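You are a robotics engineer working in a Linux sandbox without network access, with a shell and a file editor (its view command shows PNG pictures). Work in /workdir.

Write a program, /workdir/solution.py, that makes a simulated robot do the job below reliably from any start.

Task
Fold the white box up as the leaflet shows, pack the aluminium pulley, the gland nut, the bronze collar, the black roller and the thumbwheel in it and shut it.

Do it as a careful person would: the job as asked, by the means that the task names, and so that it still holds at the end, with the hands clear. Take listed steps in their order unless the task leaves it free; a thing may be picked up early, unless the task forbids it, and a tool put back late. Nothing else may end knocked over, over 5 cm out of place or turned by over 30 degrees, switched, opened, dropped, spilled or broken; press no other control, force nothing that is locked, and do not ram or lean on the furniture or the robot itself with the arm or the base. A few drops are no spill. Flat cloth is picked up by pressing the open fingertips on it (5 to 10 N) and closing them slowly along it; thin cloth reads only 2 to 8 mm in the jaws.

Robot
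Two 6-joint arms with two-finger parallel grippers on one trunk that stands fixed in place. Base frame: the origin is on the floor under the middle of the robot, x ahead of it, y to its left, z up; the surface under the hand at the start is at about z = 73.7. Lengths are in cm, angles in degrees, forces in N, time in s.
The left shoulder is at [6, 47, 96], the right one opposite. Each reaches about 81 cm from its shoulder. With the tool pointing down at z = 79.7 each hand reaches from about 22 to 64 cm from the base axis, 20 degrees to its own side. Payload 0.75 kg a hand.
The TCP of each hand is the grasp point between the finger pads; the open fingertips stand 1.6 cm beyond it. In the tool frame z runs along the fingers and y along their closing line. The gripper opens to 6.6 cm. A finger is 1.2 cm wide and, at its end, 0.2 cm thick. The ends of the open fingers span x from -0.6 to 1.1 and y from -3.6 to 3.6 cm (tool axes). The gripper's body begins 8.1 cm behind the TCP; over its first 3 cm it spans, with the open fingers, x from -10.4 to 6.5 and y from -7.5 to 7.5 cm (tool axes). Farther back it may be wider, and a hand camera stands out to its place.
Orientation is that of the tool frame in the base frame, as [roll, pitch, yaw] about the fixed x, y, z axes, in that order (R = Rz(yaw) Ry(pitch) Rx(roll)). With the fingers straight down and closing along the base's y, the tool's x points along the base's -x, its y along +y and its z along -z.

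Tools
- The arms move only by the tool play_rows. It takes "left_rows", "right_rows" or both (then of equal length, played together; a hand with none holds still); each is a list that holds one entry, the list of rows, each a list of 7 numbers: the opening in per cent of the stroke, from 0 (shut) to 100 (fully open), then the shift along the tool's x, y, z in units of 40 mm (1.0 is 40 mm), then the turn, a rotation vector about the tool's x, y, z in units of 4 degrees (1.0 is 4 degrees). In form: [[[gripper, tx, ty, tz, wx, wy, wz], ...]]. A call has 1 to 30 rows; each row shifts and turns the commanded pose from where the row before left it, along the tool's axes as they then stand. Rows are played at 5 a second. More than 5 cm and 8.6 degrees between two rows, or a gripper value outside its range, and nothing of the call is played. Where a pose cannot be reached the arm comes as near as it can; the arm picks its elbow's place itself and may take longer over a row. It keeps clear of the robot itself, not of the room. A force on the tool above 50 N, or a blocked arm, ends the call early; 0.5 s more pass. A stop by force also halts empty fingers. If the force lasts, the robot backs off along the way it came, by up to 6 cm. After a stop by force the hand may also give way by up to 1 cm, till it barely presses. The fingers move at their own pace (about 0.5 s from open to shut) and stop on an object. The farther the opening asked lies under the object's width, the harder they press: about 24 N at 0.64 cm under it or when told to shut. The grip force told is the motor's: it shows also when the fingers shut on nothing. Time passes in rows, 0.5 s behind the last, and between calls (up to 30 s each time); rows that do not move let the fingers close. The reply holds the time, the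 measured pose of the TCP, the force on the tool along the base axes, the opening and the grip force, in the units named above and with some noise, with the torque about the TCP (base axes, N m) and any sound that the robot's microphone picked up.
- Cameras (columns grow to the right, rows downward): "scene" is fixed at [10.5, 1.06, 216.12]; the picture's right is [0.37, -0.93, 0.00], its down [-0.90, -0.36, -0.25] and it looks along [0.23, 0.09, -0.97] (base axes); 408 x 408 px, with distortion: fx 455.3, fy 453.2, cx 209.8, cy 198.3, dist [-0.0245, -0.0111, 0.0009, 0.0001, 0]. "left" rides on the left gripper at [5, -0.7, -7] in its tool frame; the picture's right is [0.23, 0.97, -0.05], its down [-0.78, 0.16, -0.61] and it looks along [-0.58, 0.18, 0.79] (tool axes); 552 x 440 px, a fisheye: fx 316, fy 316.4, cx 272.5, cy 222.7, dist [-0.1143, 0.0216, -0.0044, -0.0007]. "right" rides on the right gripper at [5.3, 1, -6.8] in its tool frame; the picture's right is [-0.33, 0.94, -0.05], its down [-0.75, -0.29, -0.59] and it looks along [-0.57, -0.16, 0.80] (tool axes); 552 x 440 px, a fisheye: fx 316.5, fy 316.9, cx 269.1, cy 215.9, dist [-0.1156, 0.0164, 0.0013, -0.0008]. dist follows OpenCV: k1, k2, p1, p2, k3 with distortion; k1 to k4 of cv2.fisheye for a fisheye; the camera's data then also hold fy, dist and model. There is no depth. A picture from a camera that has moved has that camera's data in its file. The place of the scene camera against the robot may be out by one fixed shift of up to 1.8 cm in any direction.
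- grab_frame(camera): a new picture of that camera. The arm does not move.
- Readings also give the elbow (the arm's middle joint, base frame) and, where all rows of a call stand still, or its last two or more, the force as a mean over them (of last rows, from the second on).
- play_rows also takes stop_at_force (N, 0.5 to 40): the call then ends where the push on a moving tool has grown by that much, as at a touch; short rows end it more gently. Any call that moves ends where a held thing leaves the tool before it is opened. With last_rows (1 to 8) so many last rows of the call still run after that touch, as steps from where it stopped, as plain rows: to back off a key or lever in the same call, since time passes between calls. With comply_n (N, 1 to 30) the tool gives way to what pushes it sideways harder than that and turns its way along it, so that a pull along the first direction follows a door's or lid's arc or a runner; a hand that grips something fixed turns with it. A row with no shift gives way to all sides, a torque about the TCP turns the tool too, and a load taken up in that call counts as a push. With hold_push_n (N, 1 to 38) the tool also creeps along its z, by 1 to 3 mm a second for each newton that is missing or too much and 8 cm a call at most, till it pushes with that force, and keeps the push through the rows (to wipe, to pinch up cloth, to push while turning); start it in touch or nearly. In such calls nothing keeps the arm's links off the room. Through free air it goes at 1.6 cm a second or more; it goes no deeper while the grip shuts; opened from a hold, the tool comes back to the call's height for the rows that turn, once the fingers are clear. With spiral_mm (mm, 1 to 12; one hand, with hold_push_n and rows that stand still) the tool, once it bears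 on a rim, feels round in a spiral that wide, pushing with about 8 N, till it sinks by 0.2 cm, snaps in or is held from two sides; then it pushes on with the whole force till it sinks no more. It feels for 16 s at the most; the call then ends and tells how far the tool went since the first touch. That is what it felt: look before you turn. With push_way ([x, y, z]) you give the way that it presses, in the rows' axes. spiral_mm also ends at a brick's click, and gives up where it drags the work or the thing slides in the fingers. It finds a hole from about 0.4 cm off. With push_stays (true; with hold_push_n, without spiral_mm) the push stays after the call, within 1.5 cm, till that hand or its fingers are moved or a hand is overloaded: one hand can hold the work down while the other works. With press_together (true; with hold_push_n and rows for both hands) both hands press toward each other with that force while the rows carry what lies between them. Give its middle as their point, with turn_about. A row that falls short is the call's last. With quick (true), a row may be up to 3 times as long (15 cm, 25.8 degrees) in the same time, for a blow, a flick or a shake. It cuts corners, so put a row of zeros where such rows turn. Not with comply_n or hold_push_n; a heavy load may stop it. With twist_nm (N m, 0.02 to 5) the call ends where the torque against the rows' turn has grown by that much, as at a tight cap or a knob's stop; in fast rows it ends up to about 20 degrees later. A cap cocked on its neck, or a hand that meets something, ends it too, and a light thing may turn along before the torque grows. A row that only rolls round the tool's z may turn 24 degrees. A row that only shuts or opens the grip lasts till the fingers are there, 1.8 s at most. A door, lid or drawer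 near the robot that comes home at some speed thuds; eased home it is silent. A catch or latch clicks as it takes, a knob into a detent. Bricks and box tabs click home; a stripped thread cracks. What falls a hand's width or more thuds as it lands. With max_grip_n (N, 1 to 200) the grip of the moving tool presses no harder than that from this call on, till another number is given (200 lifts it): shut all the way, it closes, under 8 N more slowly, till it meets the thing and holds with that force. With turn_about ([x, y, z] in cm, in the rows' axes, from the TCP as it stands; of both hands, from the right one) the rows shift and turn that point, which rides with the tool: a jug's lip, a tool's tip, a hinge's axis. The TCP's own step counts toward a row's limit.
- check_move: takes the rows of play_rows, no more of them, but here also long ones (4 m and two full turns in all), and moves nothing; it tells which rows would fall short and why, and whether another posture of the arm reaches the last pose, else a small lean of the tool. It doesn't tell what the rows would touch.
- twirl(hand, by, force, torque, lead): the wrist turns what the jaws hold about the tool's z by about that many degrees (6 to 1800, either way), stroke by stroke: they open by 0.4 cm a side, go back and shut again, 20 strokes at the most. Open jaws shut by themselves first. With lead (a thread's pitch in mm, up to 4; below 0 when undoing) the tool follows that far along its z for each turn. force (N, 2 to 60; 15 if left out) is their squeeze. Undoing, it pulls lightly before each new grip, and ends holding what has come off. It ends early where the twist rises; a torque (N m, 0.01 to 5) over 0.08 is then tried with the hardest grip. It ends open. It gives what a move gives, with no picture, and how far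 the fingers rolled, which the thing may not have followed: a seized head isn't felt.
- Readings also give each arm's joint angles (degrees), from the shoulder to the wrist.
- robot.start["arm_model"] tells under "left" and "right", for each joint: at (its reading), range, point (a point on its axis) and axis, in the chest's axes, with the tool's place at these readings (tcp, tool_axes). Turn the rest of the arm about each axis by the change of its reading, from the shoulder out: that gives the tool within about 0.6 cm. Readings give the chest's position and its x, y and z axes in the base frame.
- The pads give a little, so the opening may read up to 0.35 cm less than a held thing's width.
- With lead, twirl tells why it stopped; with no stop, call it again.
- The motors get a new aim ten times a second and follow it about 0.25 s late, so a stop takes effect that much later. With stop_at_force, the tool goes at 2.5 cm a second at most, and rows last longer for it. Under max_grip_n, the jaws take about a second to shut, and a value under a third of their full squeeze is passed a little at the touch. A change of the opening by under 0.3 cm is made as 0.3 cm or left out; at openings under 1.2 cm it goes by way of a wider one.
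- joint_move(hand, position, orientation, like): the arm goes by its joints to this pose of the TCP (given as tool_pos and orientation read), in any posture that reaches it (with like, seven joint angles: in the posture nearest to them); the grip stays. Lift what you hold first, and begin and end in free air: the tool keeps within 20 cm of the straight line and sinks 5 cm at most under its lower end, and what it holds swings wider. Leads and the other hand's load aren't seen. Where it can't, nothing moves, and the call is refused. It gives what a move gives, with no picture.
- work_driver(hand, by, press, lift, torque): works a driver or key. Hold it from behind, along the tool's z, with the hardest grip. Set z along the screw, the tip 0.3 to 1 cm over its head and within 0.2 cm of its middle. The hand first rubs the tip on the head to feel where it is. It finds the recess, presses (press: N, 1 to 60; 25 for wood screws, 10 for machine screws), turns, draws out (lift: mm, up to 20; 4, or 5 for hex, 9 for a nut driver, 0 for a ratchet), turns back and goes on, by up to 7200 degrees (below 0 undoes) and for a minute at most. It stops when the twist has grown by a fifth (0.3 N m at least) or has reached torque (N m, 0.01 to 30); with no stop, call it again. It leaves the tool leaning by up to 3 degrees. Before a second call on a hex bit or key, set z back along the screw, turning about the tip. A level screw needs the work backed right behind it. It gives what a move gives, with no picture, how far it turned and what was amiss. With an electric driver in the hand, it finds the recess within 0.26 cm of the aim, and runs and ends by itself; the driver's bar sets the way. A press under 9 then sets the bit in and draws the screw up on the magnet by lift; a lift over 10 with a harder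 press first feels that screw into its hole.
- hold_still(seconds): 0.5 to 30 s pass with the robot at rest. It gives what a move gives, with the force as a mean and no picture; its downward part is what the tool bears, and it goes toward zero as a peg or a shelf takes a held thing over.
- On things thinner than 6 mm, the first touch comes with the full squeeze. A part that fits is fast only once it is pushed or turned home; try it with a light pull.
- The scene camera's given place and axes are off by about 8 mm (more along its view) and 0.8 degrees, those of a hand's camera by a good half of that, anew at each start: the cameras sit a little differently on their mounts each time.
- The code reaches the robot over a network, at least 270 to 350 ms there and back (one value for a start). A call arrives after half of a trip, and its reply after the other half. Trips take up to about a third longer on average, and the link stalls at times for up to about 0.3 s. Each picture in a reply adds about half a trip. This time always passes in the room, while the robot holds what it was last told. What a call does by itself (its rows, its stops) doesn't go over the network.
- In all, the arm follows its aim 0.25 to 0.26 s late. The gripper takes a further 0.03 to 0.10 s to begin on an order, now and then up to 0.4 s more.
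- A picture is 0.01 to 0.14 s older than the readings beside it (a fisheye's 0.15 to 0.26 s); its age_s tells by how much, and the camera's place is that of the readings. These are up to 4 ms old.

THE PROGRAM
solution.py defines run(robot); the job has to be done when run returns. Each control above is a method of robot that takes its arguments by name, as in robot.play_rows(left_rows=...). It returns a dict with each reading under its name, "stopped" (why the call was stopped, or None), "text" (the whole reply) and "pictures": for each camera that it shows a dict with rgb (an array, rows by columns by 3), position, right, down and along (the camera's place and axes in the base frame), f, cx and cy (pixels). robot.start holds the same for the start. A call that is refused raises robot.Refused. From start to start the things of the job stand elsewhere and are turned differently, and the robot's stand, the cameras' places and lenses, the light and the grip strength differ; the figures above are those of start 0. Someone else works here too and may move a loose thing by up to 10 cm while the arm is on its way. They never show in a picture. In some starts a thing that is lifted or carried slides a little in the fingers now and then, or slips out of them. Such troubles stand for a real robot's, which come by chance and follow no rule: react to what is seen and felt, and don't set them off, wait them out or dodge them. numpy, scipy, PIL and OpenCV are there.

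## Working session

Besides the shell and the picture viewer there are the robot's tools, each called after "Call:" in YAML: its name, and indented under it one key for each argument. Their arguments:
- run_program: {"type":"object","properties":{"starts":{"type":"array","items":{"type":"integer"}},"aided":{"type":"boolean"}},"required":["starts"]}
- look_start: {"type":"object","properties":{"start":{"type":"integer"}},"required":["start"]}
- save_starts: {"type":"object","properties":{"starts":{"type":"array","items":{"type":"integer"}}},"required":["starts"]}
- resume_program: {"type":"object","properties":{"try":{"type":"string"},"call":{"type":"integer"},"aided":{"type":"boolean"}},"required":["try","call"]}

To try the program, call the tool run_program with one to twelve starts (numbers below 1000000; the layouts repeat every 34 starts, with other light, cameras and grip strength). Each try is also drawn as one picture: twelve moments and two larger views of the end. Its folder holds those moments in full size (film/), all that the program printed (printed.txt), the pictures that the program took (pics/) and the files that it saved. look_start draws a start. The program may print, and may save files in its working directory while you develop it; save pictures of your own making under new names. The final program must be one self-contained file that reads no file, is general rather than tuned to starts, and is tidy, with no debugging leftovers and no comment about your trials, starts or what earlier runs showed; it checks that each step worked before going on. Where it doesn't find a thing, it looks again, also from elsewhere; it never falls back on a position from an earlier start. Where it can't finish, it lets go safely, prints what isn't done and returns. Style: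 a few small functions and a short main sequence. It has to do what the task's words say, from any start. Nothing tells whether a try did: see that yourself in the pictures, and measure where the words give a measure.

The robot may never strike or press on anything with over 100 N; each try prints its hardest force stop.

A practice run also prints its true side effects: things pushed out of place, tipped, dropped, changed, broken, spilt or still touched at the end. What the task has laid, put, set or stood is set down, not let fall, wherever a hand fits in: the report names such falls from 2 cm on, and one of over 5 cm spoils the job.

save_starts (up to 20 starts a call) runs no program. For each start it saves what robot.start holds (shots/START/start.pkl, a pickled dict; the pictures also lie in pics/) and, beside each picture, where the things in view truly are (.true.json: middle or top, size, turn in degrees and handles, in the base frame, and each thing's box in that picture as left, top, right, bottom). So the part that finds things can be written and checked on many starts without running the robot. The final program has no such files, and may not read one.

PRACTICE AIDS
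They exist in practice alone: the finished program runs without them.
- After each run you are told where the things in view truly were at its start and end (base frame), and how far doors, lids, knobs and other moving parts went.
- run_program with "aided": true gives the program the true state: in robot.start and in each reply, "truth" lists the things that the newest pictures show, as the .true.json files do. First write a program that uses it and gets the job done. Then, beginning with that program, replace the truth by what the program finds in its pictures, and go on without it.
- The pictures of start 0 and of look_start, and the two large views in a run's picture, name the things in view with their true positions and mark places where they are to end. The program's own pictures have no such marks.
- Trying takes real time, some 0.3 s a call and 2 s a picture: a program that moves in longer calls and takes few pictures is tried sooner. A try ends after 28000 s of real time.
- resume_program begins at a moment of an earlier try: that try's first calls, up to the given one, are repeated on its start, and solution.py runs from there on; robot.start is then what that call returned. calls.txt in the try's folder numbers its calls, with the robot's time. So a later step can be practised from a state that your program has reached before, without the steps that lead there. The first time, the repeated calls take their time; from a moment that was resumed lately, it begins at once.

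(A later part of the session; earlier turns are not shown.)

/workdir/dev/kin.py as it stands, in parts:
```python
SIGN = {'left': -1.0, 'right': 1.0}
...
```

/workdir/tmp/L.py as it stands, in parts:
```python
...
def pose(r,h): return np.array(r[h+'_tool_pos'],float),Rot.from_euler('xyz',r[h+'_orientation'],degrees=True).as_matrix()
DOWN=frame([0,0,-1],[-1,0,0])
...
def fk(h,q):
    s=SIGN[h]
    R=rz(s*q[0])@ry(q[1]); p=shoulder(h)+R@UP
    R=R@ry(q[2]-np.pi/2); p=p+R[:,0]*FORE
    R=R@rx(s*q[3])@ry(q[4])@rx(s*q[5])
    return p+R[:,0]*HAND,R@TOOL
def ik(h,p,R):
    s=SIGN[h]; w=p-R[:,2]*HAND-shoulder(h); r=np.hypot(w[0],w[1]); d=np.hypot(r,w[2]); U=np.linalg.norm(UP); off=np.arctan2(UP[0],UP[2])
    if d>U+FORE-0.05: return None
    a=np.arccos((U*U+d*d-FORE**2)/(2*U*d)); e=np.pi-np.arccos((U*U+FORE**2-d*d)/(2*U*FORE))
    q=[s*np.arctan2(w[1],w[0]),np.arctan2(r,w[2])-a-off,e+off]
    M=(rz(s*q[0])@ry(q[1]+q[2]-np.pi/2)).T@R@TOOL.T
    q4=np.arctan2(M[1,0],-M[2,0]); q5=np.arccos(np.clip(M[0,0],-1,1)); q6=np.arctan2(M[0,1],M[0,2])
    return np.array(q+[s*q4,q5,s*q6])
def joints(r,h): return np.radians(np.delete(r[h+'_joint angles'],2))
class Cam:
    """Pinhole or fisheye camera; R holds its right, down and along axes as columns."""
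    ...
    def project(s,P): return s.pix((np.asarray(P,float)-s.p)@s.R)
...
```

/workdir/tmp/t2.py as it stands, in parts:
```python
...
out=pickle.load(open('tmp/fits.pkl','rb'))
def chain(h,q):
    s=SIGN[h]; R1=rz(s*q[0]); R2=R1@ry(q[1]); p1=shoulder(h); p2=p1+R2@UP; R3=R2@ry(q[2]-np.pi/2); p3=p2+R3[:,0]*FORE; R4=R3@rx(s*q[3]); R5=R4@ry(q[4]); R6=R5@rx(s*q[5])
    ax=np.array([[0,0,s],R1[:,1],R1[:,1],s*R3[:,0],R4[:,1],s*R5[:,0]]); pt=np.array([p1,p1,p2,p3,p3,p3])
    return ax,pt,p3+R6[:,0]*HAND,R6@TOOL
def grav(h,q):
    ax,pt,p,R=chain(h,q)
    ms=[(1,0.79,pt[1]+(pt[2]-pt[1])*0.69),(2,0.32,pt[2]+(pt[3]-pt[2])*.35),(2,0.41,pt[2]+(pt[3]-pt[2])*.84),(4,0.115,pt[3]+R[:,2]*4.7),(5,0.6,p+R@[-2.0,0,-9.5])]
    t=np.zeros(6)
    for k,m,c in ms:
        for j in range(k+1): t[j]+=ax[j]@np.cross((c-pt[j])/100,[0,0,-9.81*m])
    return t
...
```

View /workdir/tmp/a.png

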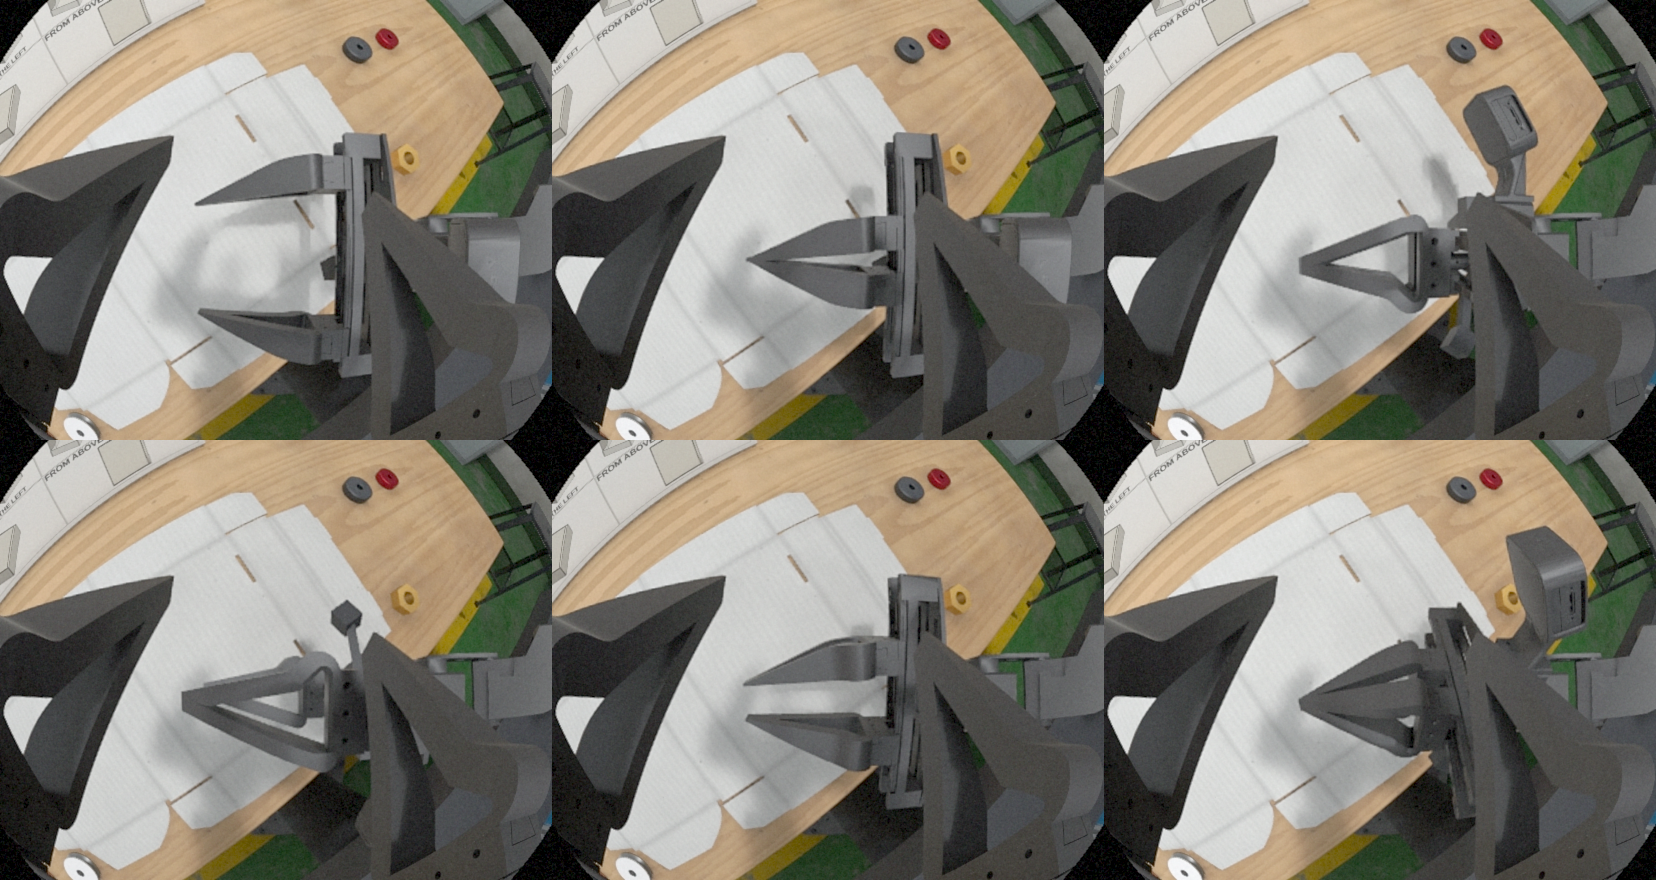

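```bash
cd /workdir
cat > tmp/t4.py <<'E'
from t2 import *
rows=[]
for s in (0,2,10):
  row=[]
  for h in SIGN:
    for wid in (6.59,0):
        O=[o for o in out if o[0]==s and o[1]==h and abs(o[2][h+'_width']-wid)<0.5]
        im=np.percentile([o[4]['rgb'] for o in O],80,axis=0); o=O[0]; p,R=pose(o[2],h); cam=Cam(o[4]); w=o[2][h+'_width']
        if s==0: print(sorted(set(o[2][h+'_width'] for o in out if o[0]==s and o[1]==h)))
        for sg in ((-1,1) if wid else (1,)):
            uv=cam.project(np.array([[-.35,sg*w/2,1.6],[.85,sg*w/2,1.6]])@R.T+p); c=uv.mean(0).astype(int)
            crop=cv2.resize((255*(im[c[1]-35:c[1]+35,c[0]-30:c[0]+30,::-1]/255)**.5).astype(np.uint8),None,fx=4,fy=4,interpolation=cv2.INTER_CUBIC)
            for u in uv: cv2.circle(crop,tuple(((u-c+[30.5,35.5])*4).astype(int)),3,(0,0,255),-1)
            row.append(crop)
  rows.append(np.hstack(row))
cv2.imwrite('tmp/a.png',np.vstack(rows))
E
python3 tmp/t4.py
```

```text
[0.0, 3.3, 6.59]
[0.0, 3.3, 6.59]
[0.0, 3.3, 6.59]
[0.0, 3.3, 6.59]
```

View /workdir/tmp/a.png

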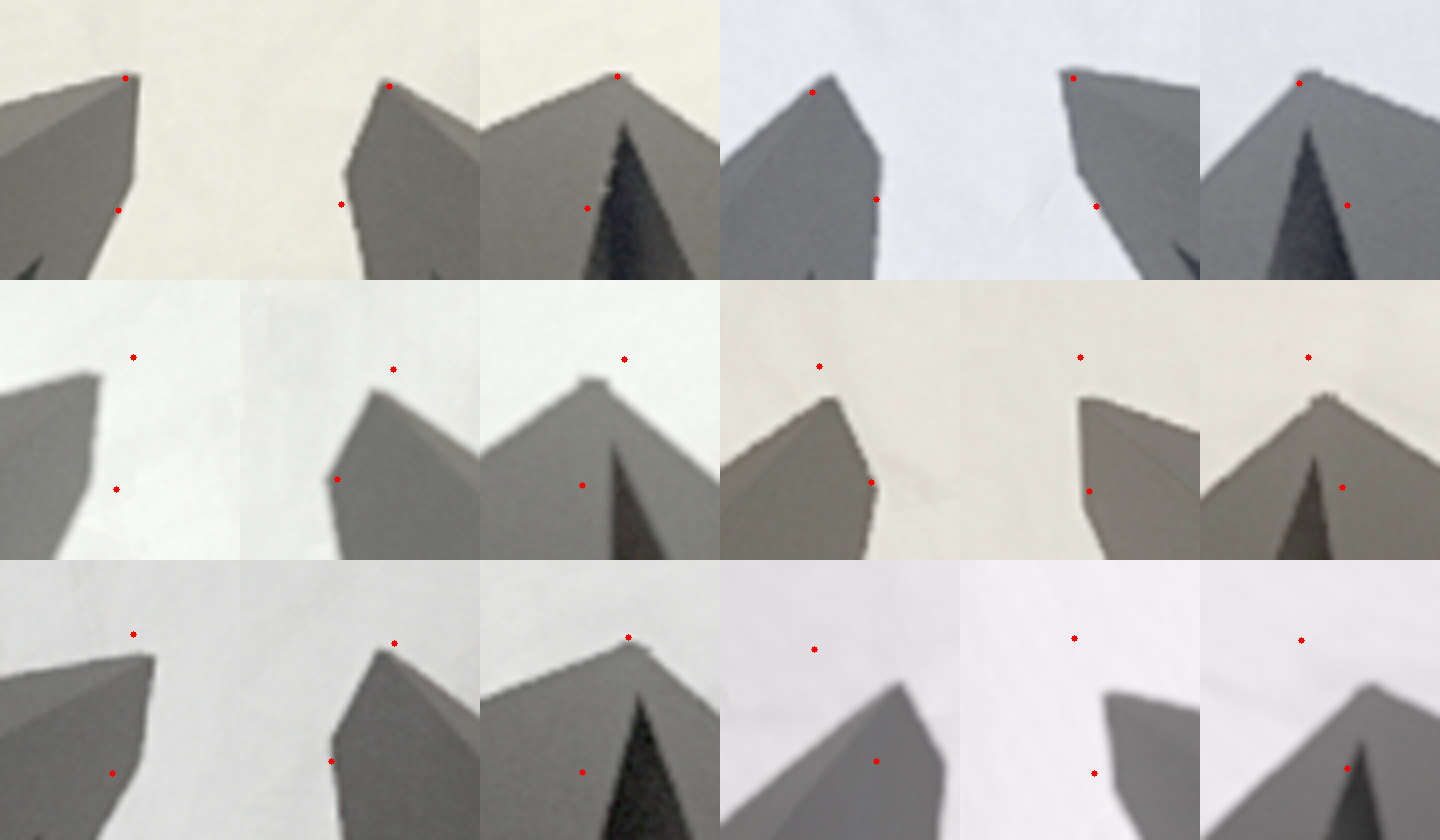

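```bash
cd /workdir && cat > tmp/t5.py <<'E'
from t2 import *
import os
from scipy.sparse import lil_matrix
# model: x+ corner, x- corner, y0, z0, thick, A(dx,dy), C(dx,dy)
M0=np.array([0.72,-0.25,0,1.6,0.12,0.3,0.42,-0.35,0.08])
def fpts(M,w):
    P=[];T=[]
    a=np.array([M[0],M[2],M[3]]);b=np.array([M[1],M[2],M[3]]);dA=np.array([M[5],M[6],-1]);dC=np.array([M[7],M[8],-1])
    for t in np.linspace(0.15,2.6,16): P.append(a+[0,M[4],0]+dA*t);T.append(-dA)
    for t in np.linspace(0.15,0.85,8): P.append(a+(b-a)*t);T.append(b-a)
    for t in np.linspace(0.2,4.5,22): P.append(b+dC*t);T.append(dC)
    P=np.array(P)+[0,w/2,0];T=np.array(T)
    return np.r_[P,P*[1,-1,1]],np.r_[T,-T*[1,-1,1]]
def place(c,x): c.p=c.p0+x[:3]; c.R=Rot.from_rotvec(np.radians(x[3:])).as_matrix()@c.R0
def match(c,M,reach):
    P,T=fpts(M,c.w); uv=c.project(P); t=c.project(P+T*.02)-uv; t/=np.linalg.norm(t,axis=1)[:,None]; n=np.c_[-t[:,1],t[:,0]]
    s=np.arange(-reach-4,reach+4.1,.5); S=(uv[:,None]+n[:,None]*s[None,:,None]).astype(np.float32)
    B=cv2.remap(c.g,S[...,0],S[...,1],cv2.INTER_LINEAR); g=B[:,9:-7]-B[:,7:-9]; sc=g/(B[:,2:-14]+15)*(B[:,2:-14]<85)
    j=sc.argmax(1);i=np.arange(len(j));jj=np.clip(j,1,g.shape[1]-2);a,b,cc=g[i,jj-1],g[i,jj],g[i,jj+1]
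    off=s[8:-8][jj]+np.clip(.25*(a-cc)/np.minimum(a-2*b+cc,-1e-6),-.5,.5)
    return (sc[i,j]>0.15)&(j==jj),uv+n*off[:,None],n
G=[]
def mk(r,h,pic):
    p,R=pose(r,h);c=Cam(pic);c.p0=R.T@(c.p-p);c.R0=R.T@c.R;c.w=r[h+'_width'];c.g=cv2.GaussianBlur(c.rgb.astype(np.float32).max(2),(0,0),.7);return c
for s in (0,2,10):
    for h in SIGN:
        g=[]
        for w in (6.59,3.3): g+=[mk(o[2],h,o[4]) for o in out if o[0]==s and o[1]==h and abs(o[2][h+'_width']-w)<0.5][:3]
        G.append(g)
for s in sorted(map(int,os.listdir('shots'))):
    st=pickle.load(open(f'shots/{s}/start.pkl','rb'))
    for h in SIGN:
        if s not in(0,2,10): G.append([mk(st,h,st['pictures'][h])])
print('given mounts',np.mean([g[0].p0 for g in G[::2]],0),np.std([g[0].p0 for g in G[::2]],0),np.mean([g[0].p0 for g in G[1::2]],0),np.std([g[0].R0[:,2] for g in G[1::2]],0),np.std([g[0].f for g in G],0))
M=M0.copy();X=np.zeros((len(G),6))
for it,reach in enumerate((25,20,12,8,4,2)):
    D=[]
    for g,x in zip(G,X):
        for c in g: place(c,x)
        D.append([match(c,M,reach) for c in g])
    def res(k,v):
        r=[]
        for c,(good,m,n) in zip(G[k],D[k]):
            place(c,v[9:]); r.append(np.sum((c.project(fpts(v[:9],c.w)[0])-m)*n,1)[good])
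        return np.concatenate(r)
    for _ in range(4):
        n=9+6*len(G);H=np.zeros((n,n));gr=np.zeros(n);allr=[]
        for k in range(len(G)):
            v=np.r_[M,X[k]];r=res(k,v);J=np.array([(res(k,v+e*1e-4)-r)/1e-4 for e in np.eye(15)]).T;cs=reach/5;w=1/(cs**2+r**2);ix=np.r_[0:9,9+6*k:15+6*k]
            H[np.ix_(ix,ix)]+=J.T@(J*w[:,None]);gr[ix]+=J.T@(w*r);allr.append(r)
        pw=np.r_[[1/.3**2]*9,np.tile([1/.25**2]*3+[1/.3**2]*3,len(G))]; d=-np.linalg.solve(H+np.diag(pw),gr+pw*np.r_[M-M0,X.ravel()]); M+=d[:9];X+=d[9:].reshape(-1,6)
    print(M.round(3).tolist(),np.median(np.abs(np.concatenate(allr))))
print(X[:6],X.std(0),np.abs(X).max(0))
pickle.dump((M,X[:6]),open('tmp/mount.pkl','wb'))
E
python3 tmp/t5.py
```

```text
given mounts [ 4.99 -1.28 -6.76] [0.38 0.33 0.17] [ 5.07  1.34 -6.8 ] [0.04 0.04 0.03] [10.85 10.86]
[0.773, -0.201, -0.004, 1.559, 0.212, 0.206, 0.432, -0.371, 0.103] 0.4595422791191436
[0.775, -0.208, -0.004, 1.569, 0.17, 0.202, 0.431, -0.362, 0.1] 0.3057021112236874
[0.762, -0.22, 0.001, 1.582, 0.186, 0.202, 0.43, -0.36, 0.099] 0.21794319372080817
[0.758, -0.225, 0.003, 1.587, 0.19, 0.201, 0.432, -0.358, 0.098] 0.17837107313697642
[0.76, -0.222, 0.001, 1.58, 0.193, 0.201, 0.433, -0.359, 0.098] 0.13691762246110484
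[0.76, -0.222, 0.002, 1.58, 0.193, 0.201, 0.434, -0.361, 0.099] 0.12352396399071608
[[ 0.   -0.08 -0.35 -0.26  0.02 -0.  ]
 [ 0.11 -0.02 -0.54  0.08 -0.1  -0.15]
 [ 0.09  0.18  0.15 -0.11 -0.16 -0.03]
 [ 0.3   0.05 -0.2   0.34  0.23 -0.24]
 [ 0.17 -0.23 -0.5  -0.64  0.34  0.02]
 [ 0.79 -0.18 -0.62  0.4  -0.1   0.4 ]] [0.4  0.24 0.47 0.27 0.26 0.39] [0.87 0.79 1.2  0.64 0.76 1.41]
```

```bash
cd /workdir && cat > tmp/t3.py <<'E'
from t2 import *
box,log,steps=pickle.load(open('runs/006_start10/log.pkl','rb'))
def fine(r,h):
    q=joints(r,h); ax,pt,p,R=chain(h,q); pm,Rm=pose(r,h)
    A=np.vstack([np.cross(ax,p-pt).T/0.01,ax.T/0.0006,np.eye(6)/0.0006]); b=np.r_[(pm-p)/0.01,Rot.from_matrix(Rm@R.T).as_rotvec()/0.0006,np.zeros(6)]
    return q+np.linalg.lstsq(A,b,rcond=None)[0]
for r,_ in log: print(r['right_joint angles'],r['right_tool_pos'])
h='left'; E=[];D=[];pm=None
for n,q,r in steps:
    m=fine(r,h)
    if pm is not None: E.append(np.degrees(m-q[h])); D.append(np.degrees(m-pm))
    pm=m
E=np.array(E);D=np.array(D); print(grav(h,m),np.degrees(m),E[:20].mean(0),E[-20:].mean(0))
for lo,hi in((.06,.3),(.3,.8),(.8,3)):
  for sg in(1,-1):
    k=(D*sg>lo)&(D*sg<hi); print(sg,lo,np.array([E[k[:,j],j].mean() for j in range(6)]),np.array([E[k[:,j],j].std() for j in range(6)]))
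print('creep',np.array([D[i] for i in range(len(D)) if steps[i+1][0]==0]).std(0))
for s in (0,2,10):
  for h in SIGN:
    E=[];G=[];Dq=[];prev=ik(h,np.array([32,-42*SIGN[h],104.]),DOWN)
    for o in out:
        if o[0]==s and o[1]==h:
            q=fine(o[2],h); qc=ik(h,*o[3]); E.append(np.degrees(q-qc)); G.append(grav(h,q)); Dq.append(np.degrees(qc-prev)); prev=qc
    E,G,Dq=map(np.array,(E,G,Dq)); txt=''
    for j in range(6):
        k=np.abs(Dq[:,j])>3; A=np.c_[G[k,j],-np.sign(Dq[k,j])]; x=np.linalg.lstsq(A,E[k,j],rcond=None)[0]; txt+=f' {x} {np.std(E[k,j]-A@x):.2f} |'
    print(s,h[0],txt)
E
python3 tmp/t3.py
```

```text
[57.6, 42.5, 0.0, 100.1, -175.4, 41.9, 175.2] [40.41, 5.18, 86.49]
[57.6, 42.5, 0.0, 99.9, -175.3, 41.6, 175.2] [40.45, 5.22, 86.5]
[57.6, 42.6, 0.0, 99.9, -175.4, 41.5, -94.3] [40.4, 5.2, 86.39]
[57.6, 42.6, 0.0, 99.9, -175.4, 41.6, 85.2] [40.39, 5.21, 86.43]
[57.6, 42.6, 0.0, 99.9, -175.2, 41.7, -14.4] [40.44, 5.17, 86.39]
[57.6, 42.7, 0.0, 99.9, -175.6, 41.6, -139.0] [40.38, 5.23, 86.38]
[ 0.    6.14  2.85  0.    0.38 -0.  ] [ 41.25  22.2  111.93  -1.09  22.2    1.22] [ 0.03  1.18  0.46  0.05  0.1  -0.16] [ 0.2   1.    0.33 -0.4   0.07  0.34]
1 0.06 [-0.26  0.43  0.18 -0.13  0.    0.24] [0.08 0.21 0.32 0.45 0.21 0.35]
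-1 0.06 [ 0.4   1.7   0.84 -0.35  0.13  0.3 ] [0.1  0.17 0.13 0.35 0.15 0.54]
1 0.3 [-0.3   0.41  0.11  0.04  0.04 -0.03] [0.11 0.1  0.17 0.48 0.17 0.46]
-1 0.3 [ 0.34  1.69  0.92 -0.18  0.07  0.13] [0.08 0.11 0.22 0.32 0.23 0.49]
1 0.8 [-0.3   0.41  0.1  -0.05 -0.04  0.18] [0.09 0.16 0.21 0.4  0.2  0.52]
-1 0.8 [ 0.32  1.75  0.83 -0.23  0.2   0.01] [0.08 0.12 0.2  0.47 0.25 0.46]
creep [0.01 0.03 0.02 0.15 0.09 0.14]
0 l  [0.   0.22] 0.08 | [0.16 0.73] 0.07 | [0.15 0.51] 0.16 | [0.2  0.28] 0.24 | [0.28 0.09] 0.19 | [4.17 0.44] 0.22 |
0 r  [0.   0.25] 0.08 | [0.15 0.95] 0.15 | [0.25 0.68] 0.25 | [0.06 0.03] 0.21 | [-0.49  0.31] 0.25 | [-1.17  0.4 ] 0.29 |
2 l  [0.   0.23] 0.10 | [0.14 0.82] 0.22 | [0.22 0.41] 0.26 | [ 1.09 -0.03] 0.42 | [0.18 0.2 ] 0.20 | [-2.82  0.3 ] 0.40 |
2 r  [0.  0.2] 0.06 | [0.15 0.81] 0.17 | [0.18 0.56] 0.33 | [0.74 0.08] 0.18 | [0.88 0.17] 0.24 | [-2.95  0.41] 0.22 |
10 l  [0.   0.27] 0.09 | [0.14 0.82] 0.14 | [0.25 0.49] 0.24 | [ 0.88 -0.03] 0.24 | [0.39 0.14] 0.18 | [-1.52  0.3 ] 0.31 |
10 r  [0.   0.22] 0.07 | [0.15 0.85] 0.13 | [0.22 0.48] 0.31 | [1.04 0.11] 0.24 | [-0.02  0.13] 0.22 | [-2.32  0.36] 0.27 |
```

```bash
cd /workdir
cat > dev/arm.py <<'E'
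import cv2
import numpy as np
from scipy.spatial.transform import Rotation as Rot

X, Y, Z = np.eye(3)
SIDE = {'left': 1.0, 'right': -1.0}
UPPER_ARM, FOREARM, WRIST_TO_TCP = np.array([5.955, 0.0, 30.0]), 30.0, 19.97
TIP = np.array([0.27, 0.0, 1.58])
TOOL_AXES = np.array([[0, 0, 1.0], [0, 1, 0], [-1, 0, 0]])
JOINT_RANGE = np.radians([[-170, 170], [-100, 67], [6, 174], [-170, 170], [-101, 122], [-171, 171]])
STIFFNESS = np.array([100.0, 350, 280, 60, 120, 20])
FRICTION = np.radians([0.25, 0.2, 0.45, 0.08, 0.15, 0.3])
LOAD_FRICTION = np.radians([0, 0.072, 0, 0, 0, 0])


def unit(v):
    return np.asarray(v, float) / np.linalg.norm(v)


def turn(axis, angle):
    """Rotation matrix about a unit axis by an angle in radians."""
    k = np.array([[0, -axis[2], axis[1]], [axis[2], 0, -axis[0]], [-axis[1], axis[0], 0]])
    return np.eye(3) + np.sin(angle) * k + (1 - np.cos(angle)) * k @ k


def rotvec(R):
    return Rot.from_matrix(R).as_rotvec()


def rotmat(v):
    return Rot.from_rotvec(v).as_matrix()


def frame(z, x):
    """Tool orientation with the fingers along z and the camera's side toward x."""
    z = unit(z)
    x = unit(x - z * np.dot(x, z))
    return np.column_stack([x, np.cross(z, x), z])


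def chain(hand, q):
    """Joint axes, points on them, fingertip position and tool orientation."""
    s = -SIDE[hand]
    waist = turn(Z, s * q[0])
    shoulder = np.array([6, 47 * SIDE[hand], 96])
    elbow = shoulder + waist @ turn(Y, q[1]) @ UPPER_ARM
    fore = waist @ turn(Y, q[1] + q[2] - np.pi / 2) @ turn(X, s * q[3])
    wrist = elbow + fore[:, 0] * FOREARM
    R = fore @ turn(Y, q[4]) @ turn(X, s * q[5]) @ TOOL_AXES
    axes = np.array([s * Z, waist[:, 1], waist[:, 1], s * fore[:, 0], fore[:, 1], s * R[:, 2]])
    return axes, np.array([shoulder, shoulder, elbow, wrist, wrist, wrist]), wrist + R @ (WRIST_TO_TCP * Z + TIP), R


def solve_joints(hand, tip, R, near):
    """Joint angles nearest to `near` that put the fingertips at a pose; None if out of reach."""
    s = -SIDE[hand]
    w = tip - R @ (WRIST_TO_TCP * Z + TIP) - [6, 47 * SIDE[hand], 96]
    d, upper, bend = np.linalg.norm(w), np.linalg.norm(UPPER_ARM), np.arctan2(UPPER_ARM[0], UPPER_ARM[2])
    if not 8 < d < upper + FOREARM - 0.3:
        return None
    lift = np.arccos((upper ** 2 + d ** 2 - FOREARM ** 2) / (2 * upper * d))
    elbow = np.pi - np.arccos((upper ** 2 + FOREARM ** 2 - d ** 2) / (2 * upper * FOREARM))
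    arm = [s * np.arctan2(w[1], w[0]), np.arccos(w[2] / d) - lift - bend, elbow + bend]
    M = (turn(Z, s * arm[0]) @ turn(Y, arm[1] + arm[2] - np.pi / 2)).T @ R @ TOOL_AXES.T
    both = [np.array(arm + [s * np.arctan2(f * M[1, 0], -f * M[2, 0]), f * np.arccos(np.clip(M[0, 0], -1, 1)),
                            s * np.arctan2(f * M[0, 1], f * M[0, 2])]) for f in (1, -1)]
    return min(both, key=lambda q: abs(q[3] - near[3]))


def gravity_torque(hand, q):
    axes, points, tip, R = chain(hand, q)
    shoulder, elbow, wrist = points[1:4]
    torque = np.zeros(6)
    for joints, mass, place in ((2, 0.79, 0.31 * shoulder + 0.69 * elbow), (3, 0.73, 0.38 * elbow + 0.62 * wrist),
                                (6, 0.72, tip + R @ [-1.9, 0, -12.0])):
        torque[:joints] += np.sum(axes * np.cross(place - points, -0.0981 * mass * Z), axis=1)[:joints]
    return torque


class Arm:
    """One arm: its readings, its commanded pose and its calibration."""

    def __init__(self, hand, reading):
        self.hand, self.offset, self.shift = hand, np.zeros(6), np.zeros(3)
        self.lean, self.bias, self.push, self.grip = np.zeros(6), np.zeros(6), np.zeros(3), 100.0
        self.read(reading)
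        self.command = chain(hand, self.q)[2:]
        self.aim = self.q.copy()
        self.goal = self.pose()

    def read(self, reading):
        h = self.hand
        q = np.radians(np.delete(reading[h + '_joint angles'], 2))
        seen = Rot.from_euler('xyz', reading[h + '_orientation'], degrees=True).as_matrix()
        axes, points, tip, R = chain(h, q)
        A = np.vstack([np.cross(axes, tip - points).T * 0.06, axes.T, np.eye(6)])
        b = np.r_[(reading[h + '_tool_pos'] + seen @ TIP - tip) * 0.06, rotvec(seen @ R.T), np.zeros(6)]
        self.q = q + np.linalg.lstsq(A, b, rcond=None)[0]
        self.width, self.force = reading[h + '_width'], np.array(reading[h + '_ft_force'])

    def pose(self):
        tip, R = chain(self.hand, self.q + self.offset)[2:]
        return tip + self.shift, R

    def joints_for(self, tip, R):
        q = solve_joints(self.hand, tip - self.shift, R, self.aim)
        if q is None or np.any(q - self.offset < JOINT_RANGE[:, 0]) or np.any(q - self.offset > JOINT_RANGE[:, 1]):
            raise Stuck(f'the {self.hand} hand cannot reach {np.round(tip, 1)}')
        return q - self.offset

    def rows_to(self, tip, R, grip, push):
        """Rows that bring the true fingertips to a pose, allowing for sag, friction and a wanted push."""
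        q = self.joints_for(tip, R)
        self.lean = np.clip(self.lean + (q - self.aim) / np.radians(0.06), -1, 1)
        self.aim, self.goal, self.grip, self.push = q, (tip, R), grip, push
        axes, points = chain(self.hand, q)[:2]
        weight = gravity_torque(self.hand, q)
        q = q + self.bias + (np.cross(axes, tip - points) @ push / 100 - weight) / STIFFNESS
        q = q + self.lean * (FRICTION + LOAD_FRICTION * np.abs(weight))
        (p0, R0), (p1, R1) = self.command, chain(self.hand, q)[2:]
        self.command = p1, R1
        shift, spin = p1 - R1 @ TIP - p0 + R0 @ TIP, rotvec(R0.T @ R1)
        n = int(max(np.linalg.norm(shift) / 4.8, np.linalg.norm(spin) / np.radians(8.4))) + 1
        return [[float(v) for v in (grip, *(shift @ R0 @ rotmat(spin * i / n) / n / 4), *(np.degrees(spin) / n / 4))]
                for i in range(n)]


class Stuck(Exception):
    """A step cannot be carried out."""


class Hands:
    def __init__(self, robot):
        self.robot = robot
        self.arm = {h: Arm(h, robot.start) for h in SIDE}
        self.reply = robot.start

    def take(self, reply):
        self.reply = reply
        for arm in self.arm.values():
            arm.read(reply)
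        dev_reply(self, reply)

    def home(self, hand, tcp):
        arm = self.arm[hand]
        self.take(self.robot.joint_move(hand=hand, position=[float(v) for v in tcp], orientation=[180, 0, 180]))
        R = frame(-Z, -X)
        arm.command, arm.aim, arm.goal = (np.array(tcp) + R @ TIP, R), arm.q.copy(), arm.pose()
        arm.bias, arm.lean, arm.push = np.zeros(6), np.zeros(6), np.zeros(3)

    def play(self, paths, step=2.5, wait=0, **options):
        """Run each hand through its waypoints (dicts of tip, R, grip, push), both hands in step."""
        rows = {h: [] for h in paths}
        for points in zip(*paths.values()):
            legs, n = {}, 1
            for h, to in zip(paths, points):
                arm = self.arm[h]
                p, R = arm.goal
                shift, spin = to.get('tip', p) - p, rotvec(R.T @ to.get('R', R))
                legs[h] = p, shift, R, spin, to.get('grip', arm.grip), arm.push, to.get('push', arm.push) - arm.push
                n = max(n, np.linalg.norm(shift) / step, np.linalg.norm(spin) / np.radians(7), np.linalg.norm(legs[h][-1]) / 4)
            for t in np.linspace(0, 1, int(np.ceil(n)) + 1)[1:]:
                for h, (p, shift, R, spin, grip, push, more) in legs.items():
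                    rows[h] += self.arm[h].rows_to(p + t * shift, R @ rotmat(t * spin), grip, push + t * more)
                for h in rows:
                    rows[h] += [[rows[h][-1][0]] + [0.0] * 6] * (max(map(len, rows.values())) - len(rows[h]))
        for h in rows:
            rows[h] += [[rows[h][-1][0]] + [0.0] * 6] * wait
        for i in range(0, max(map(len, rows.values())), 30):
            self.take(self.robot.play_rows(**{h + '_rows': [rows[h][i:i + 30]] for h in rows}, **options))

    def move(self, hand, step=2.5, wait=0, **to):
        self.play({hand: [to]}, step, wait)

    def error(self, hand):
        return self.arm[hand].pose()[0] - self.arm[hand].goal[0]

    def settle(self, *hands, within=0.12, tries=4):
        """Correct free hands until their tips stand at their goals."""
        for _ in range(tries):
            off = [h for h in hands if np.linalg.norm(self.error(h)) > within]
            if not off:
                return
            for h in off:
                arm = self.arm[h]
                axes, points, tip, _ = chain(h, arm.q)
                J = np.cross(axes, tip - points).T
                need = J.T @ -self.error(h)
                free = np.where(need * arm.lean > 0, 1.0, 0.1) * [1, 1, 1, 1, 2, 0]
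                free[0] = 1
                dq = free * (J.T @ np.linalg.solve(J * free @ J.T + 4 * np.eye(3), -self.error(h)))
                arm.lean = np.where(np.abs(dq) * np.linalg.norm(J, axis=0) > 0.05, np.sign(dq), arm.lean)
                arm.bias += 0.8 * dq
            self.play({h: [{}] for h in off})
E
cat > dev/devlog.py <<'E'

import pickle
np.set_printoptions(precision=2, suppress=True, linewidth=220)
SHORT = {'left side': 'Ls', 'right side': 'Rs', 'left front ear': 'Lfe', 'right front ear': 'Rfe', 'left back ear': 'Lbe', 'right back ear': 'Rbe', 'front wall': 'F', 'wall top': 'T', 'inner wall': 'I', 'back wall': 'B', 'lid': 'Lid', 'left lid wing': 'Lw', 'right lid wing': 'Rw', 'lid flap': 'Fl'}
TRUTH = {}
NCALL = [0]
def log(*a):
    with open('log.txt', 'a') as f: print(*a, file=f)
def truth(reply):
    for t in reply.get('truth') or []:
        n = t['name']
        if n == 'white box': TRUTH['box'] = (*t['centre'], t['yaw'], t['tilt'])
        elif n[10:] in SHORT: TRUTH[SHORT[n[10:]]] = t['now']
    return ' '.join(f'{k}={v}' if k == 'box' else f'{k}={v:.0f}' for k, v in TRUTH.items() if k == 'box' or abs(v) > 0.5)
def dev_reply(H, r):
    extra = [l for l in r['text'].split('\n') if not l.startswith(('left_', 'right_', 'chest', 'time_s', 'left joints', 'right joints'))]
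    log(f"{r['time_s']:6.1f}", *[f"{h[0]} {a.pose()[0]} e{a.pose()[0]-a.goal[0]} F{a.force.round(0)} w{a.width}" for h, a in H.arm.items()], truth(r), r['stopped'] or '', *extra)
E
cat > tmp/t6.py <<'E'
from t2 import *
M,XM=pickle.load(open('tmp/mount.pkl','rb'));k=0
for s in (0,2,10):
  box=pickle.load(open(f'runs/005_start{s}/log.pkl','rb'))[0]; c=np.array(box['centre'])
  for h in SIGN:
    D=[];xm=XM[k];k+=1
    for o in out:
        if o[0]==s and o[1]==h and o[7]>0.75*o[8] and o[7]>80 and o[9][:3].max()<0.15:
            p,R=pose(o[2],h); cam=Cam(o[4]); cp=R.T@(cam.p-p)+xm[:3]; cR=Rot.from_rotvec(np.radians(xm[3:])).as_matrix()@R.T@cam.R
            Rt=o[6]@cR.T; D.append((joints(o[2],h),o[5]-Rt@cp,Rt,p))
    def res(x,raw=False):
        r=[]
        for q,tp,tR,pm in D:
            p,R=fk(h,q+np.radians(x[:6])); r.append(np.r_[(tp-p-x[6:]-pm+fk(h,q)[0])/.1,np.degrees(Rot.from_matrix(tR@R.T).as_rotvec())/.3])
        return np.array(r)*([.1]*3+[.3]*3) if raw else np.r_[np.ravel(r),x[:3]/.5,x[3:6]/2,x[6:]/.3]
    x=least_squares(res,np.zeros(9)).x; print(s,h,x.round(2).tolist(),res(x,1).std(0))
E
python3 tmp/t6.py
```

```text
0 left [-0.21, -0.28, 0.19, 0.93, -0.6, 0.91, -0.22, -0.05, -0.1] [0.18 0.08 0.05 0.24 0.42 0.19]
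0 right [0.2, -0.17, 0.25, -2.02, -0.99, 0.01, -0.75, 0.31, -0.27] [0.12 0.08 0.09 0.14 0.35 0.14]
2 left [-0.63, -0.28, 0.5, 2.66, -2.73, 4.0, -0.61, 0.29, 0.16] [0.14 0.05 0.08 0.21 0.38 0.24]
2 right [-0.99, -0.37, 0.29, 2.04, 0.4, -1.78, -0.0, -0.01, -0.1] [0.15 0.08 0.05 0.17 0.44 0.16]
10 left [-0.25, -0.22, 0.14, -1.1, -0.39, -0.03, -0.62, -0.57, -0.16] [0.15 0.06 0.08 0.29 0.52 0.16]
10 right [0.33, -0.2, 0.23, -0.55, -0.6, -2.32, 0.03, -0.13, -0.11] [0.15 0.07 0.08 0.17 0.35 0.15]
```

```bash
cd /workdir && cat > dev/x0.py <<'E'

CAL={'left':[-0.25, -0.22, 0.14, -1.1, -0.39, -0.03, -0.62, -0.57, -0.16],'right':[0.33, -0.2, 0.23, -0.55, -0.6, -2.32, 0.03, -0.13, -0.11]}
C0=np.array([43.3,2.2,73.25])
def B(x,y,z): return C0+[x,y,z]
def tilt(head,t):
    head,t=np.radians([head,t]); return np.array([np.cos(head)*np.sin(t),np.sin(head)*np.sin(t),-np.cos(t)])
def begin(robot):
    H=Hands(robot)
    for h,a in H.arm.items():
        a.offset=np.radians(CAL[h][:6]); a.shift=np.array(CAL[h][6:]); H.home(h,[30,46*SIDE[h],102])
    truth(robot.grab_frame(camera='scene'))
    return H
E
cat > dev/e4.py <<'E'
def run(robot):
    H=begin(robot)
    H.play({'left':[dict(tip=B(0,6,4),R=frame(tilt(-70,30),-X),grip=0)],'right':[dict(tip=B(-16.2,-3,4),R=frame(tilt(0,45),Y),grip=0)]})
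    H.settle('left','right')
    H.play({'left':[dict(tip=B(0,6,0.6))],'right':[dict(tip=B(-16.2,-3,0.4))]})
    H.settle('left','right')
    log('press')
    for z in (0.3,0,-0.3,-0.6,-1.0):
        H.play({'left':[dict(tip=B(0,6,z*1.5))],'right':[dict(tip=B(-16.2,-3,z*.6-.2))]},wait=2)
    robot.grab_frame(camera='right')
    log('slide')
    for x in (-15.6,-15,-14.4,-13.8,-13.2):
        H.move('right',tip=B(x,-3,-0.7),wait=2)
    robot.grab_frame(camera='right')
    log('lift')
    for a in (5,15,25,35,45):
        H.move('right',tip=B(-10.15-3.5*np.cos(np.radians(a)),-3,3.5*np.sin(np.radians(a))),step=.4)
    robot.grab_frame(camera='right')
    H.move('right',tip=B(-17,-3,3))
    H.take(robot.hold_still(seconds=5))
E
cat dev/arm.py dev/devlog.py dev/x0.py dev/e4.py > solution.py
cat > last.sh <<'E'
#!/bin/bash
# newest run folder of a start
ls -d /workdir/runs/*_start$1 | tail -1
E
chmod +x last.sh
```

```text
(no output)
```

Call:
run_program:
  starts: [10]
  aided: true

```text
start 10: the program crashed; ended at 4 s after 3 calls; force stops 0; side effects: none; picture: runs/007_start10/film.png
truly, at the start (base frame, cm): white box middle [43.3, 2.2, 73.2], turned 0.0 degrees; aluminium pulley middle [31.8, 33.6, 74.0], turned -11.0 degrees; white box inside top [43.3, 2.4, 73.4], turned 0.0 degrees; gland nut middle [35.7, -20.8, 74.0], turned 179.0 degrees; bronze collar middle [32.6, 43.3, 74.1], turned -45.0 degrees; black roller middle [51.7, -25.6, 74.0], turned 5.0 degrees; thumbwheel middle [51.8, -33.1, 73.9], turned -58.0 degrees; white box left front ear middle [30.5, -8.5, 73.2], turned to -0.0 degrees (shut 90.0, open 0.0); white box wall top middle [43.2, -11.4, 73.2], turned to -0.0 degrees (shut 90.0, open 0.0); white box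 inner wall middle [43.2, -14.2, 73.2], turned to -0.0 degrees (shut 90.0, open 0.0); white box front wall middle [43.2, -8.5, 73.2], turned to -0.0 degrees (shut 90.0, open 0.0); white box left side middle [30.6, 2.3, 73.2], turned to 0.0 degrees (shut 90.0, open 0.0); white box left back ear middle [30.7, 13.0, 73.2], turned to 0.0 degrees (shut 90.0, open 0.0); white box left lid wing middle [31.8, 23.5, 73.2], turned to 0.0 degrees (shut 90.0, open 0.0); white box back wall middle [43.4, 12.9, 73.2], turned to -0.0 degrees (shut 90.0, open 0.0); white box lid middle [43.4, 23.1, 73.2], turned to 0.0 degrees (shut 90.0, open 0.0)
truly, at the end (base frame, cm): white box middle [43.3, 2.2, 73.2], turned 0.0 degrees; aluminium pulley middle [31.8, 33.6, 74.0], turned -11.0 degrees; white box inside top [43.3, 2.4, 73.4], turned 0.0 degrees; gland nut middle [35.7, -20.8, 74.0], turned 179.0 degrees; bronze collar middle [32.6, 43.3, 74.1], turned -45.0 degrees; black roller middle [51.7, -25.6, 74.0], turned 5.0 degrees; thumbwheel middle [51.8, -33.1, 73.9], turned -58.0 degrees; white box lid flap middle [43.5, 32.9, 73.2], turned to 0.0 degrees (shut 90.0, open 0.0); white box left lid wing middle [31.8, 23.5, 73.2], turned to 0.0 degrees (shut 90.0, open 0.0); white box lid middle [43.4, 23.1, 73.2], turned to 0.0 degrees (shut 90.0, open 0.0); white box left back ear middle [30.7, 13.0, 73.2], turned to 0.0 degrees (shut 90.0, open 0.0); white box right lid wing middle [55.1, 23.4, 73.2], turned to 0.0 degrees (shut 90.0, open 0.0); white box inner wall middle [43.2, -14.2, 73.2], turned to -0.0 degrees (shut 90.0, open 0.0)
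truly, parts that move: white box left front ear turns from 90 (shut) to 0 (open) degrees: -0 at the start, -0 to -0 on the way, -0 at the end; white box wall top turns from 90 (shut) to 0 (open) degrees: -0 at the start, -0 to -0 on the way, -0 at the end; white box inner wall turns from 90 (shut) to 0 (open) degrees: -0 at the start, -0 to -0 on the way, -0 at the end; white box front wall turns from 90 (shut) to 0 (open) degrees: -0 at the start, -0 to -0 on the way, -0 at the end; white box left side turns from 90 (shut) to 0 (open) degrees: 0 at the start, 0 to 0 on the way, 0 at the end; white box left back ear turns from 90 (shut) to 0 (open) degrees: 0 at the start, 0 to 0 on the way, 0 at the end; white box left lid wing turns from 90 (shut) to 0 (open) degrees: 0 at the start, 0 to 0 on the way, 0 at the end; white box back wall turns from 90 (shut) to 0 (open) degrees: -0 at the start, -0 to -0 on the way, -0 at the end
Traceback (most recent call last):
  File "solution.py", line 226, in run
    H.play({'left':[dict(tip=B(0,6,4),R=frame(tilt(-70,30),-X),grip=0)],'right':[dict(tip=B(-16.2,-3,4),R=frame(tilt(0,45),Y),grip=0)]})
    ~~~~~~^^^^^^^^^^^^^^^^^^^^^^^^^^^^^^^^^^^^^^^^^^^^^^^^^^^^^^^^^^^^^^^^^^^^^^^^^^^^^^^^^^^^^^^^^^^^^^^^^^^^^^^^^^^^^^^^^^^^^^^^^^^^^^
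  File "solution.py", line 164, in play
    rows[h] += self.arm[h].rows_to(p + t * shift, R @ rotmat(t * spin), grip, push + t * more)
               ~~~~~~~~~~~~~~~~~~~^^^^^^^^^^^^^^^^^^^^^^^^^^^^^^^^^^^^^^^^^^^^^^^^^^^^^^^^^^^^
  File "solution.py", line 113, in rows_to
    q = self.joints_for(tip, R)
  File "solution.py", line 108, in joints_for
    raise Stuck(f'the {self.hand} hand cannot reach {np.round(tip, 1)}')
<run_path>.Stuck: the right hand cannot reach [ 27.9 -13.7  83.7]
```

```bash
cd /workdir && cat $(./last.sh 10)/log.txt | sed 's/box=(43.3, 2.2, 73.2, -\?0.0, 0)//; s/  */ /g; s/\[ /[/g'
```

```text
 1.8 l [29.17 45.75 99.9 ] e[-3.17 31.99 -3.55] F[7. -2. 2.] w6.6 r [32.84 -12.11 97.95] e[0.07 -0. -0.01] F[2. 3. 1.] w6.6 
 3.8 l [29.13 45.82 99.86] e[-0.05 0.07 -0.04] F[6. -1. 1.] w6.6 r [29.88 -46.11 99.94] e[-2.9 -34. 1.98] F[8. 3. 4.] w6.6 
```

```bash
cd /workdir && python3 - <<'E'
s=open('dev/arm.py').read()
s=s.replace('''    def move(self, hand,''','''    def swing(self, goals, floor=None):
        """Go by the joints through free air to the goals, keeping the tips above both ends."""
        paths = {}
        for h, to in goals.items():
            arm = self.arm[h]
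            start, arm.aim = arm.aim, np.zeros(6)
            end, arm.aim = arm.joints_for(to['tip'], to['R']), start
            poses = [chain(h, start + t * (end - start) + arm.offset)[2:] for t in np.linspace(0, 1, 13)[1:]]
            paths[h] = [dict(to, tip=tip + arm.shift, R=R, push=np.zeros(3)) for tip, R in poses]
            arm.bias = np.zeros(6)
        self.play(paths, step=4)

    def move(self, hand,''')
open('dev/arm.py','w').write(s)
s=open('dev/e4.py').read()
s=s.replace("""H.play({'left':[dict(tip=B(0,6,4),R=frame(tilt(-70,30),-X),grip=0)],'right':[dict(tip=B(-16.2,-3,4),R=frame(tilt(0,45),Y),grip=0)]})""","""H.swing({'left':dict(tip=B(0,8,6),R=frame(tilt(-70,30),-X),grip=0),'right':dict(tip=B(-16.2,-3,6),R=frame(tilt(0,45),Y),grip=0)})""").replace('B(0,6,','B(0,8,')
open('dev/e4.py','w').write(s)
E
cat dev/arm.py dev/devlog.py dev/x0.py dev/e4.py > solution.py
cat > dev/dry.py <<'E'
import runpy,pickle,numpy as np,os,sys
from scipy.spatial.transform import Rotation as Rot
G=runpy.run_path('/workdir/solution.py'); globals().update({k:G[k] for k in('chain','solve_joints','TIP','rotmat')})
class Dry:
    def __init__(s):
        s.start=pickle.load(open('/workdir/shots/10/start.pkl','rb')); s.q={h:np.radians(np.delete(s.start[h+'_joint angles'],2)) for h in('left','right')}; s.t=0; s.zmin=200
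    def rep(s):
        r=dict(s.start); r['time_s']=s.t
        for h,q in s.q.items():
            p,R=chain(h,q)[2:]; r[h+'_tool_pos']=p-R@TIP; r[h+'_orientation']=Rot.from_matrix(R).as_euler('xyz',degrees=True); r[h+'_joint angles']=np.degrees(np.insert(q,2,0))
        return r
    def joint_move(s,hand,position,orientation):
        R=Rot.from_euler('xyz',orientation,degrees=True).as_matrix(); s.q[hand]=solve_joints(hand,position+R@TIP,R,np.zeros(6)); return s.rep()
    def play_rows(s,**k):
        for h in s.q:
            for row in k.get(h+'_rows',[[]])[0]:
                p,R=chain(h,s.q[h])[2:]; R1=R@rotmat(np.radians(row[4:])*4); q=solve_joints(h,p-R@TIP+R@row[1:4]*4+R1@TIP,R1,s.q[h])
                if np.abs(q-s.q[h]).max()>0.5: print('jump',s.t,h,np.degrees(s.q[h]).round(),np.degrees(q).round())
                s.q[h]=q
        s.t+=1; return s.rep()
    def grab_frame(s,camera): return s.start
    def hold_still(s,seconds): return s.rep()
os.chdir('/workdir/tmp'); d=Dry(); G['run'](d); print('ok',d.t)
E
python3 dev/dry.py; for g in osmesa egl; do MUJOCO_GL=$g python3 -c "
import mujoco
m=mujoco.MjModel.from_xml_string('<mujoco><worldbody><light/><geom size=\"1\"/></worldbody></mujoco>');d=mujoco.MjData(m);r=mujoco.Renderer(m);mujoco.mj_forward(m,d);r.update_scene(d);print('$g',r.render().mean())" 2>&1 | tail -1; done
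```

```text
ok 27
AttributeError: 'NoneType' object has no attribute 'glGetError'
AttributeError: 'NoneType' object has no attribute 'eglQueryString'
```

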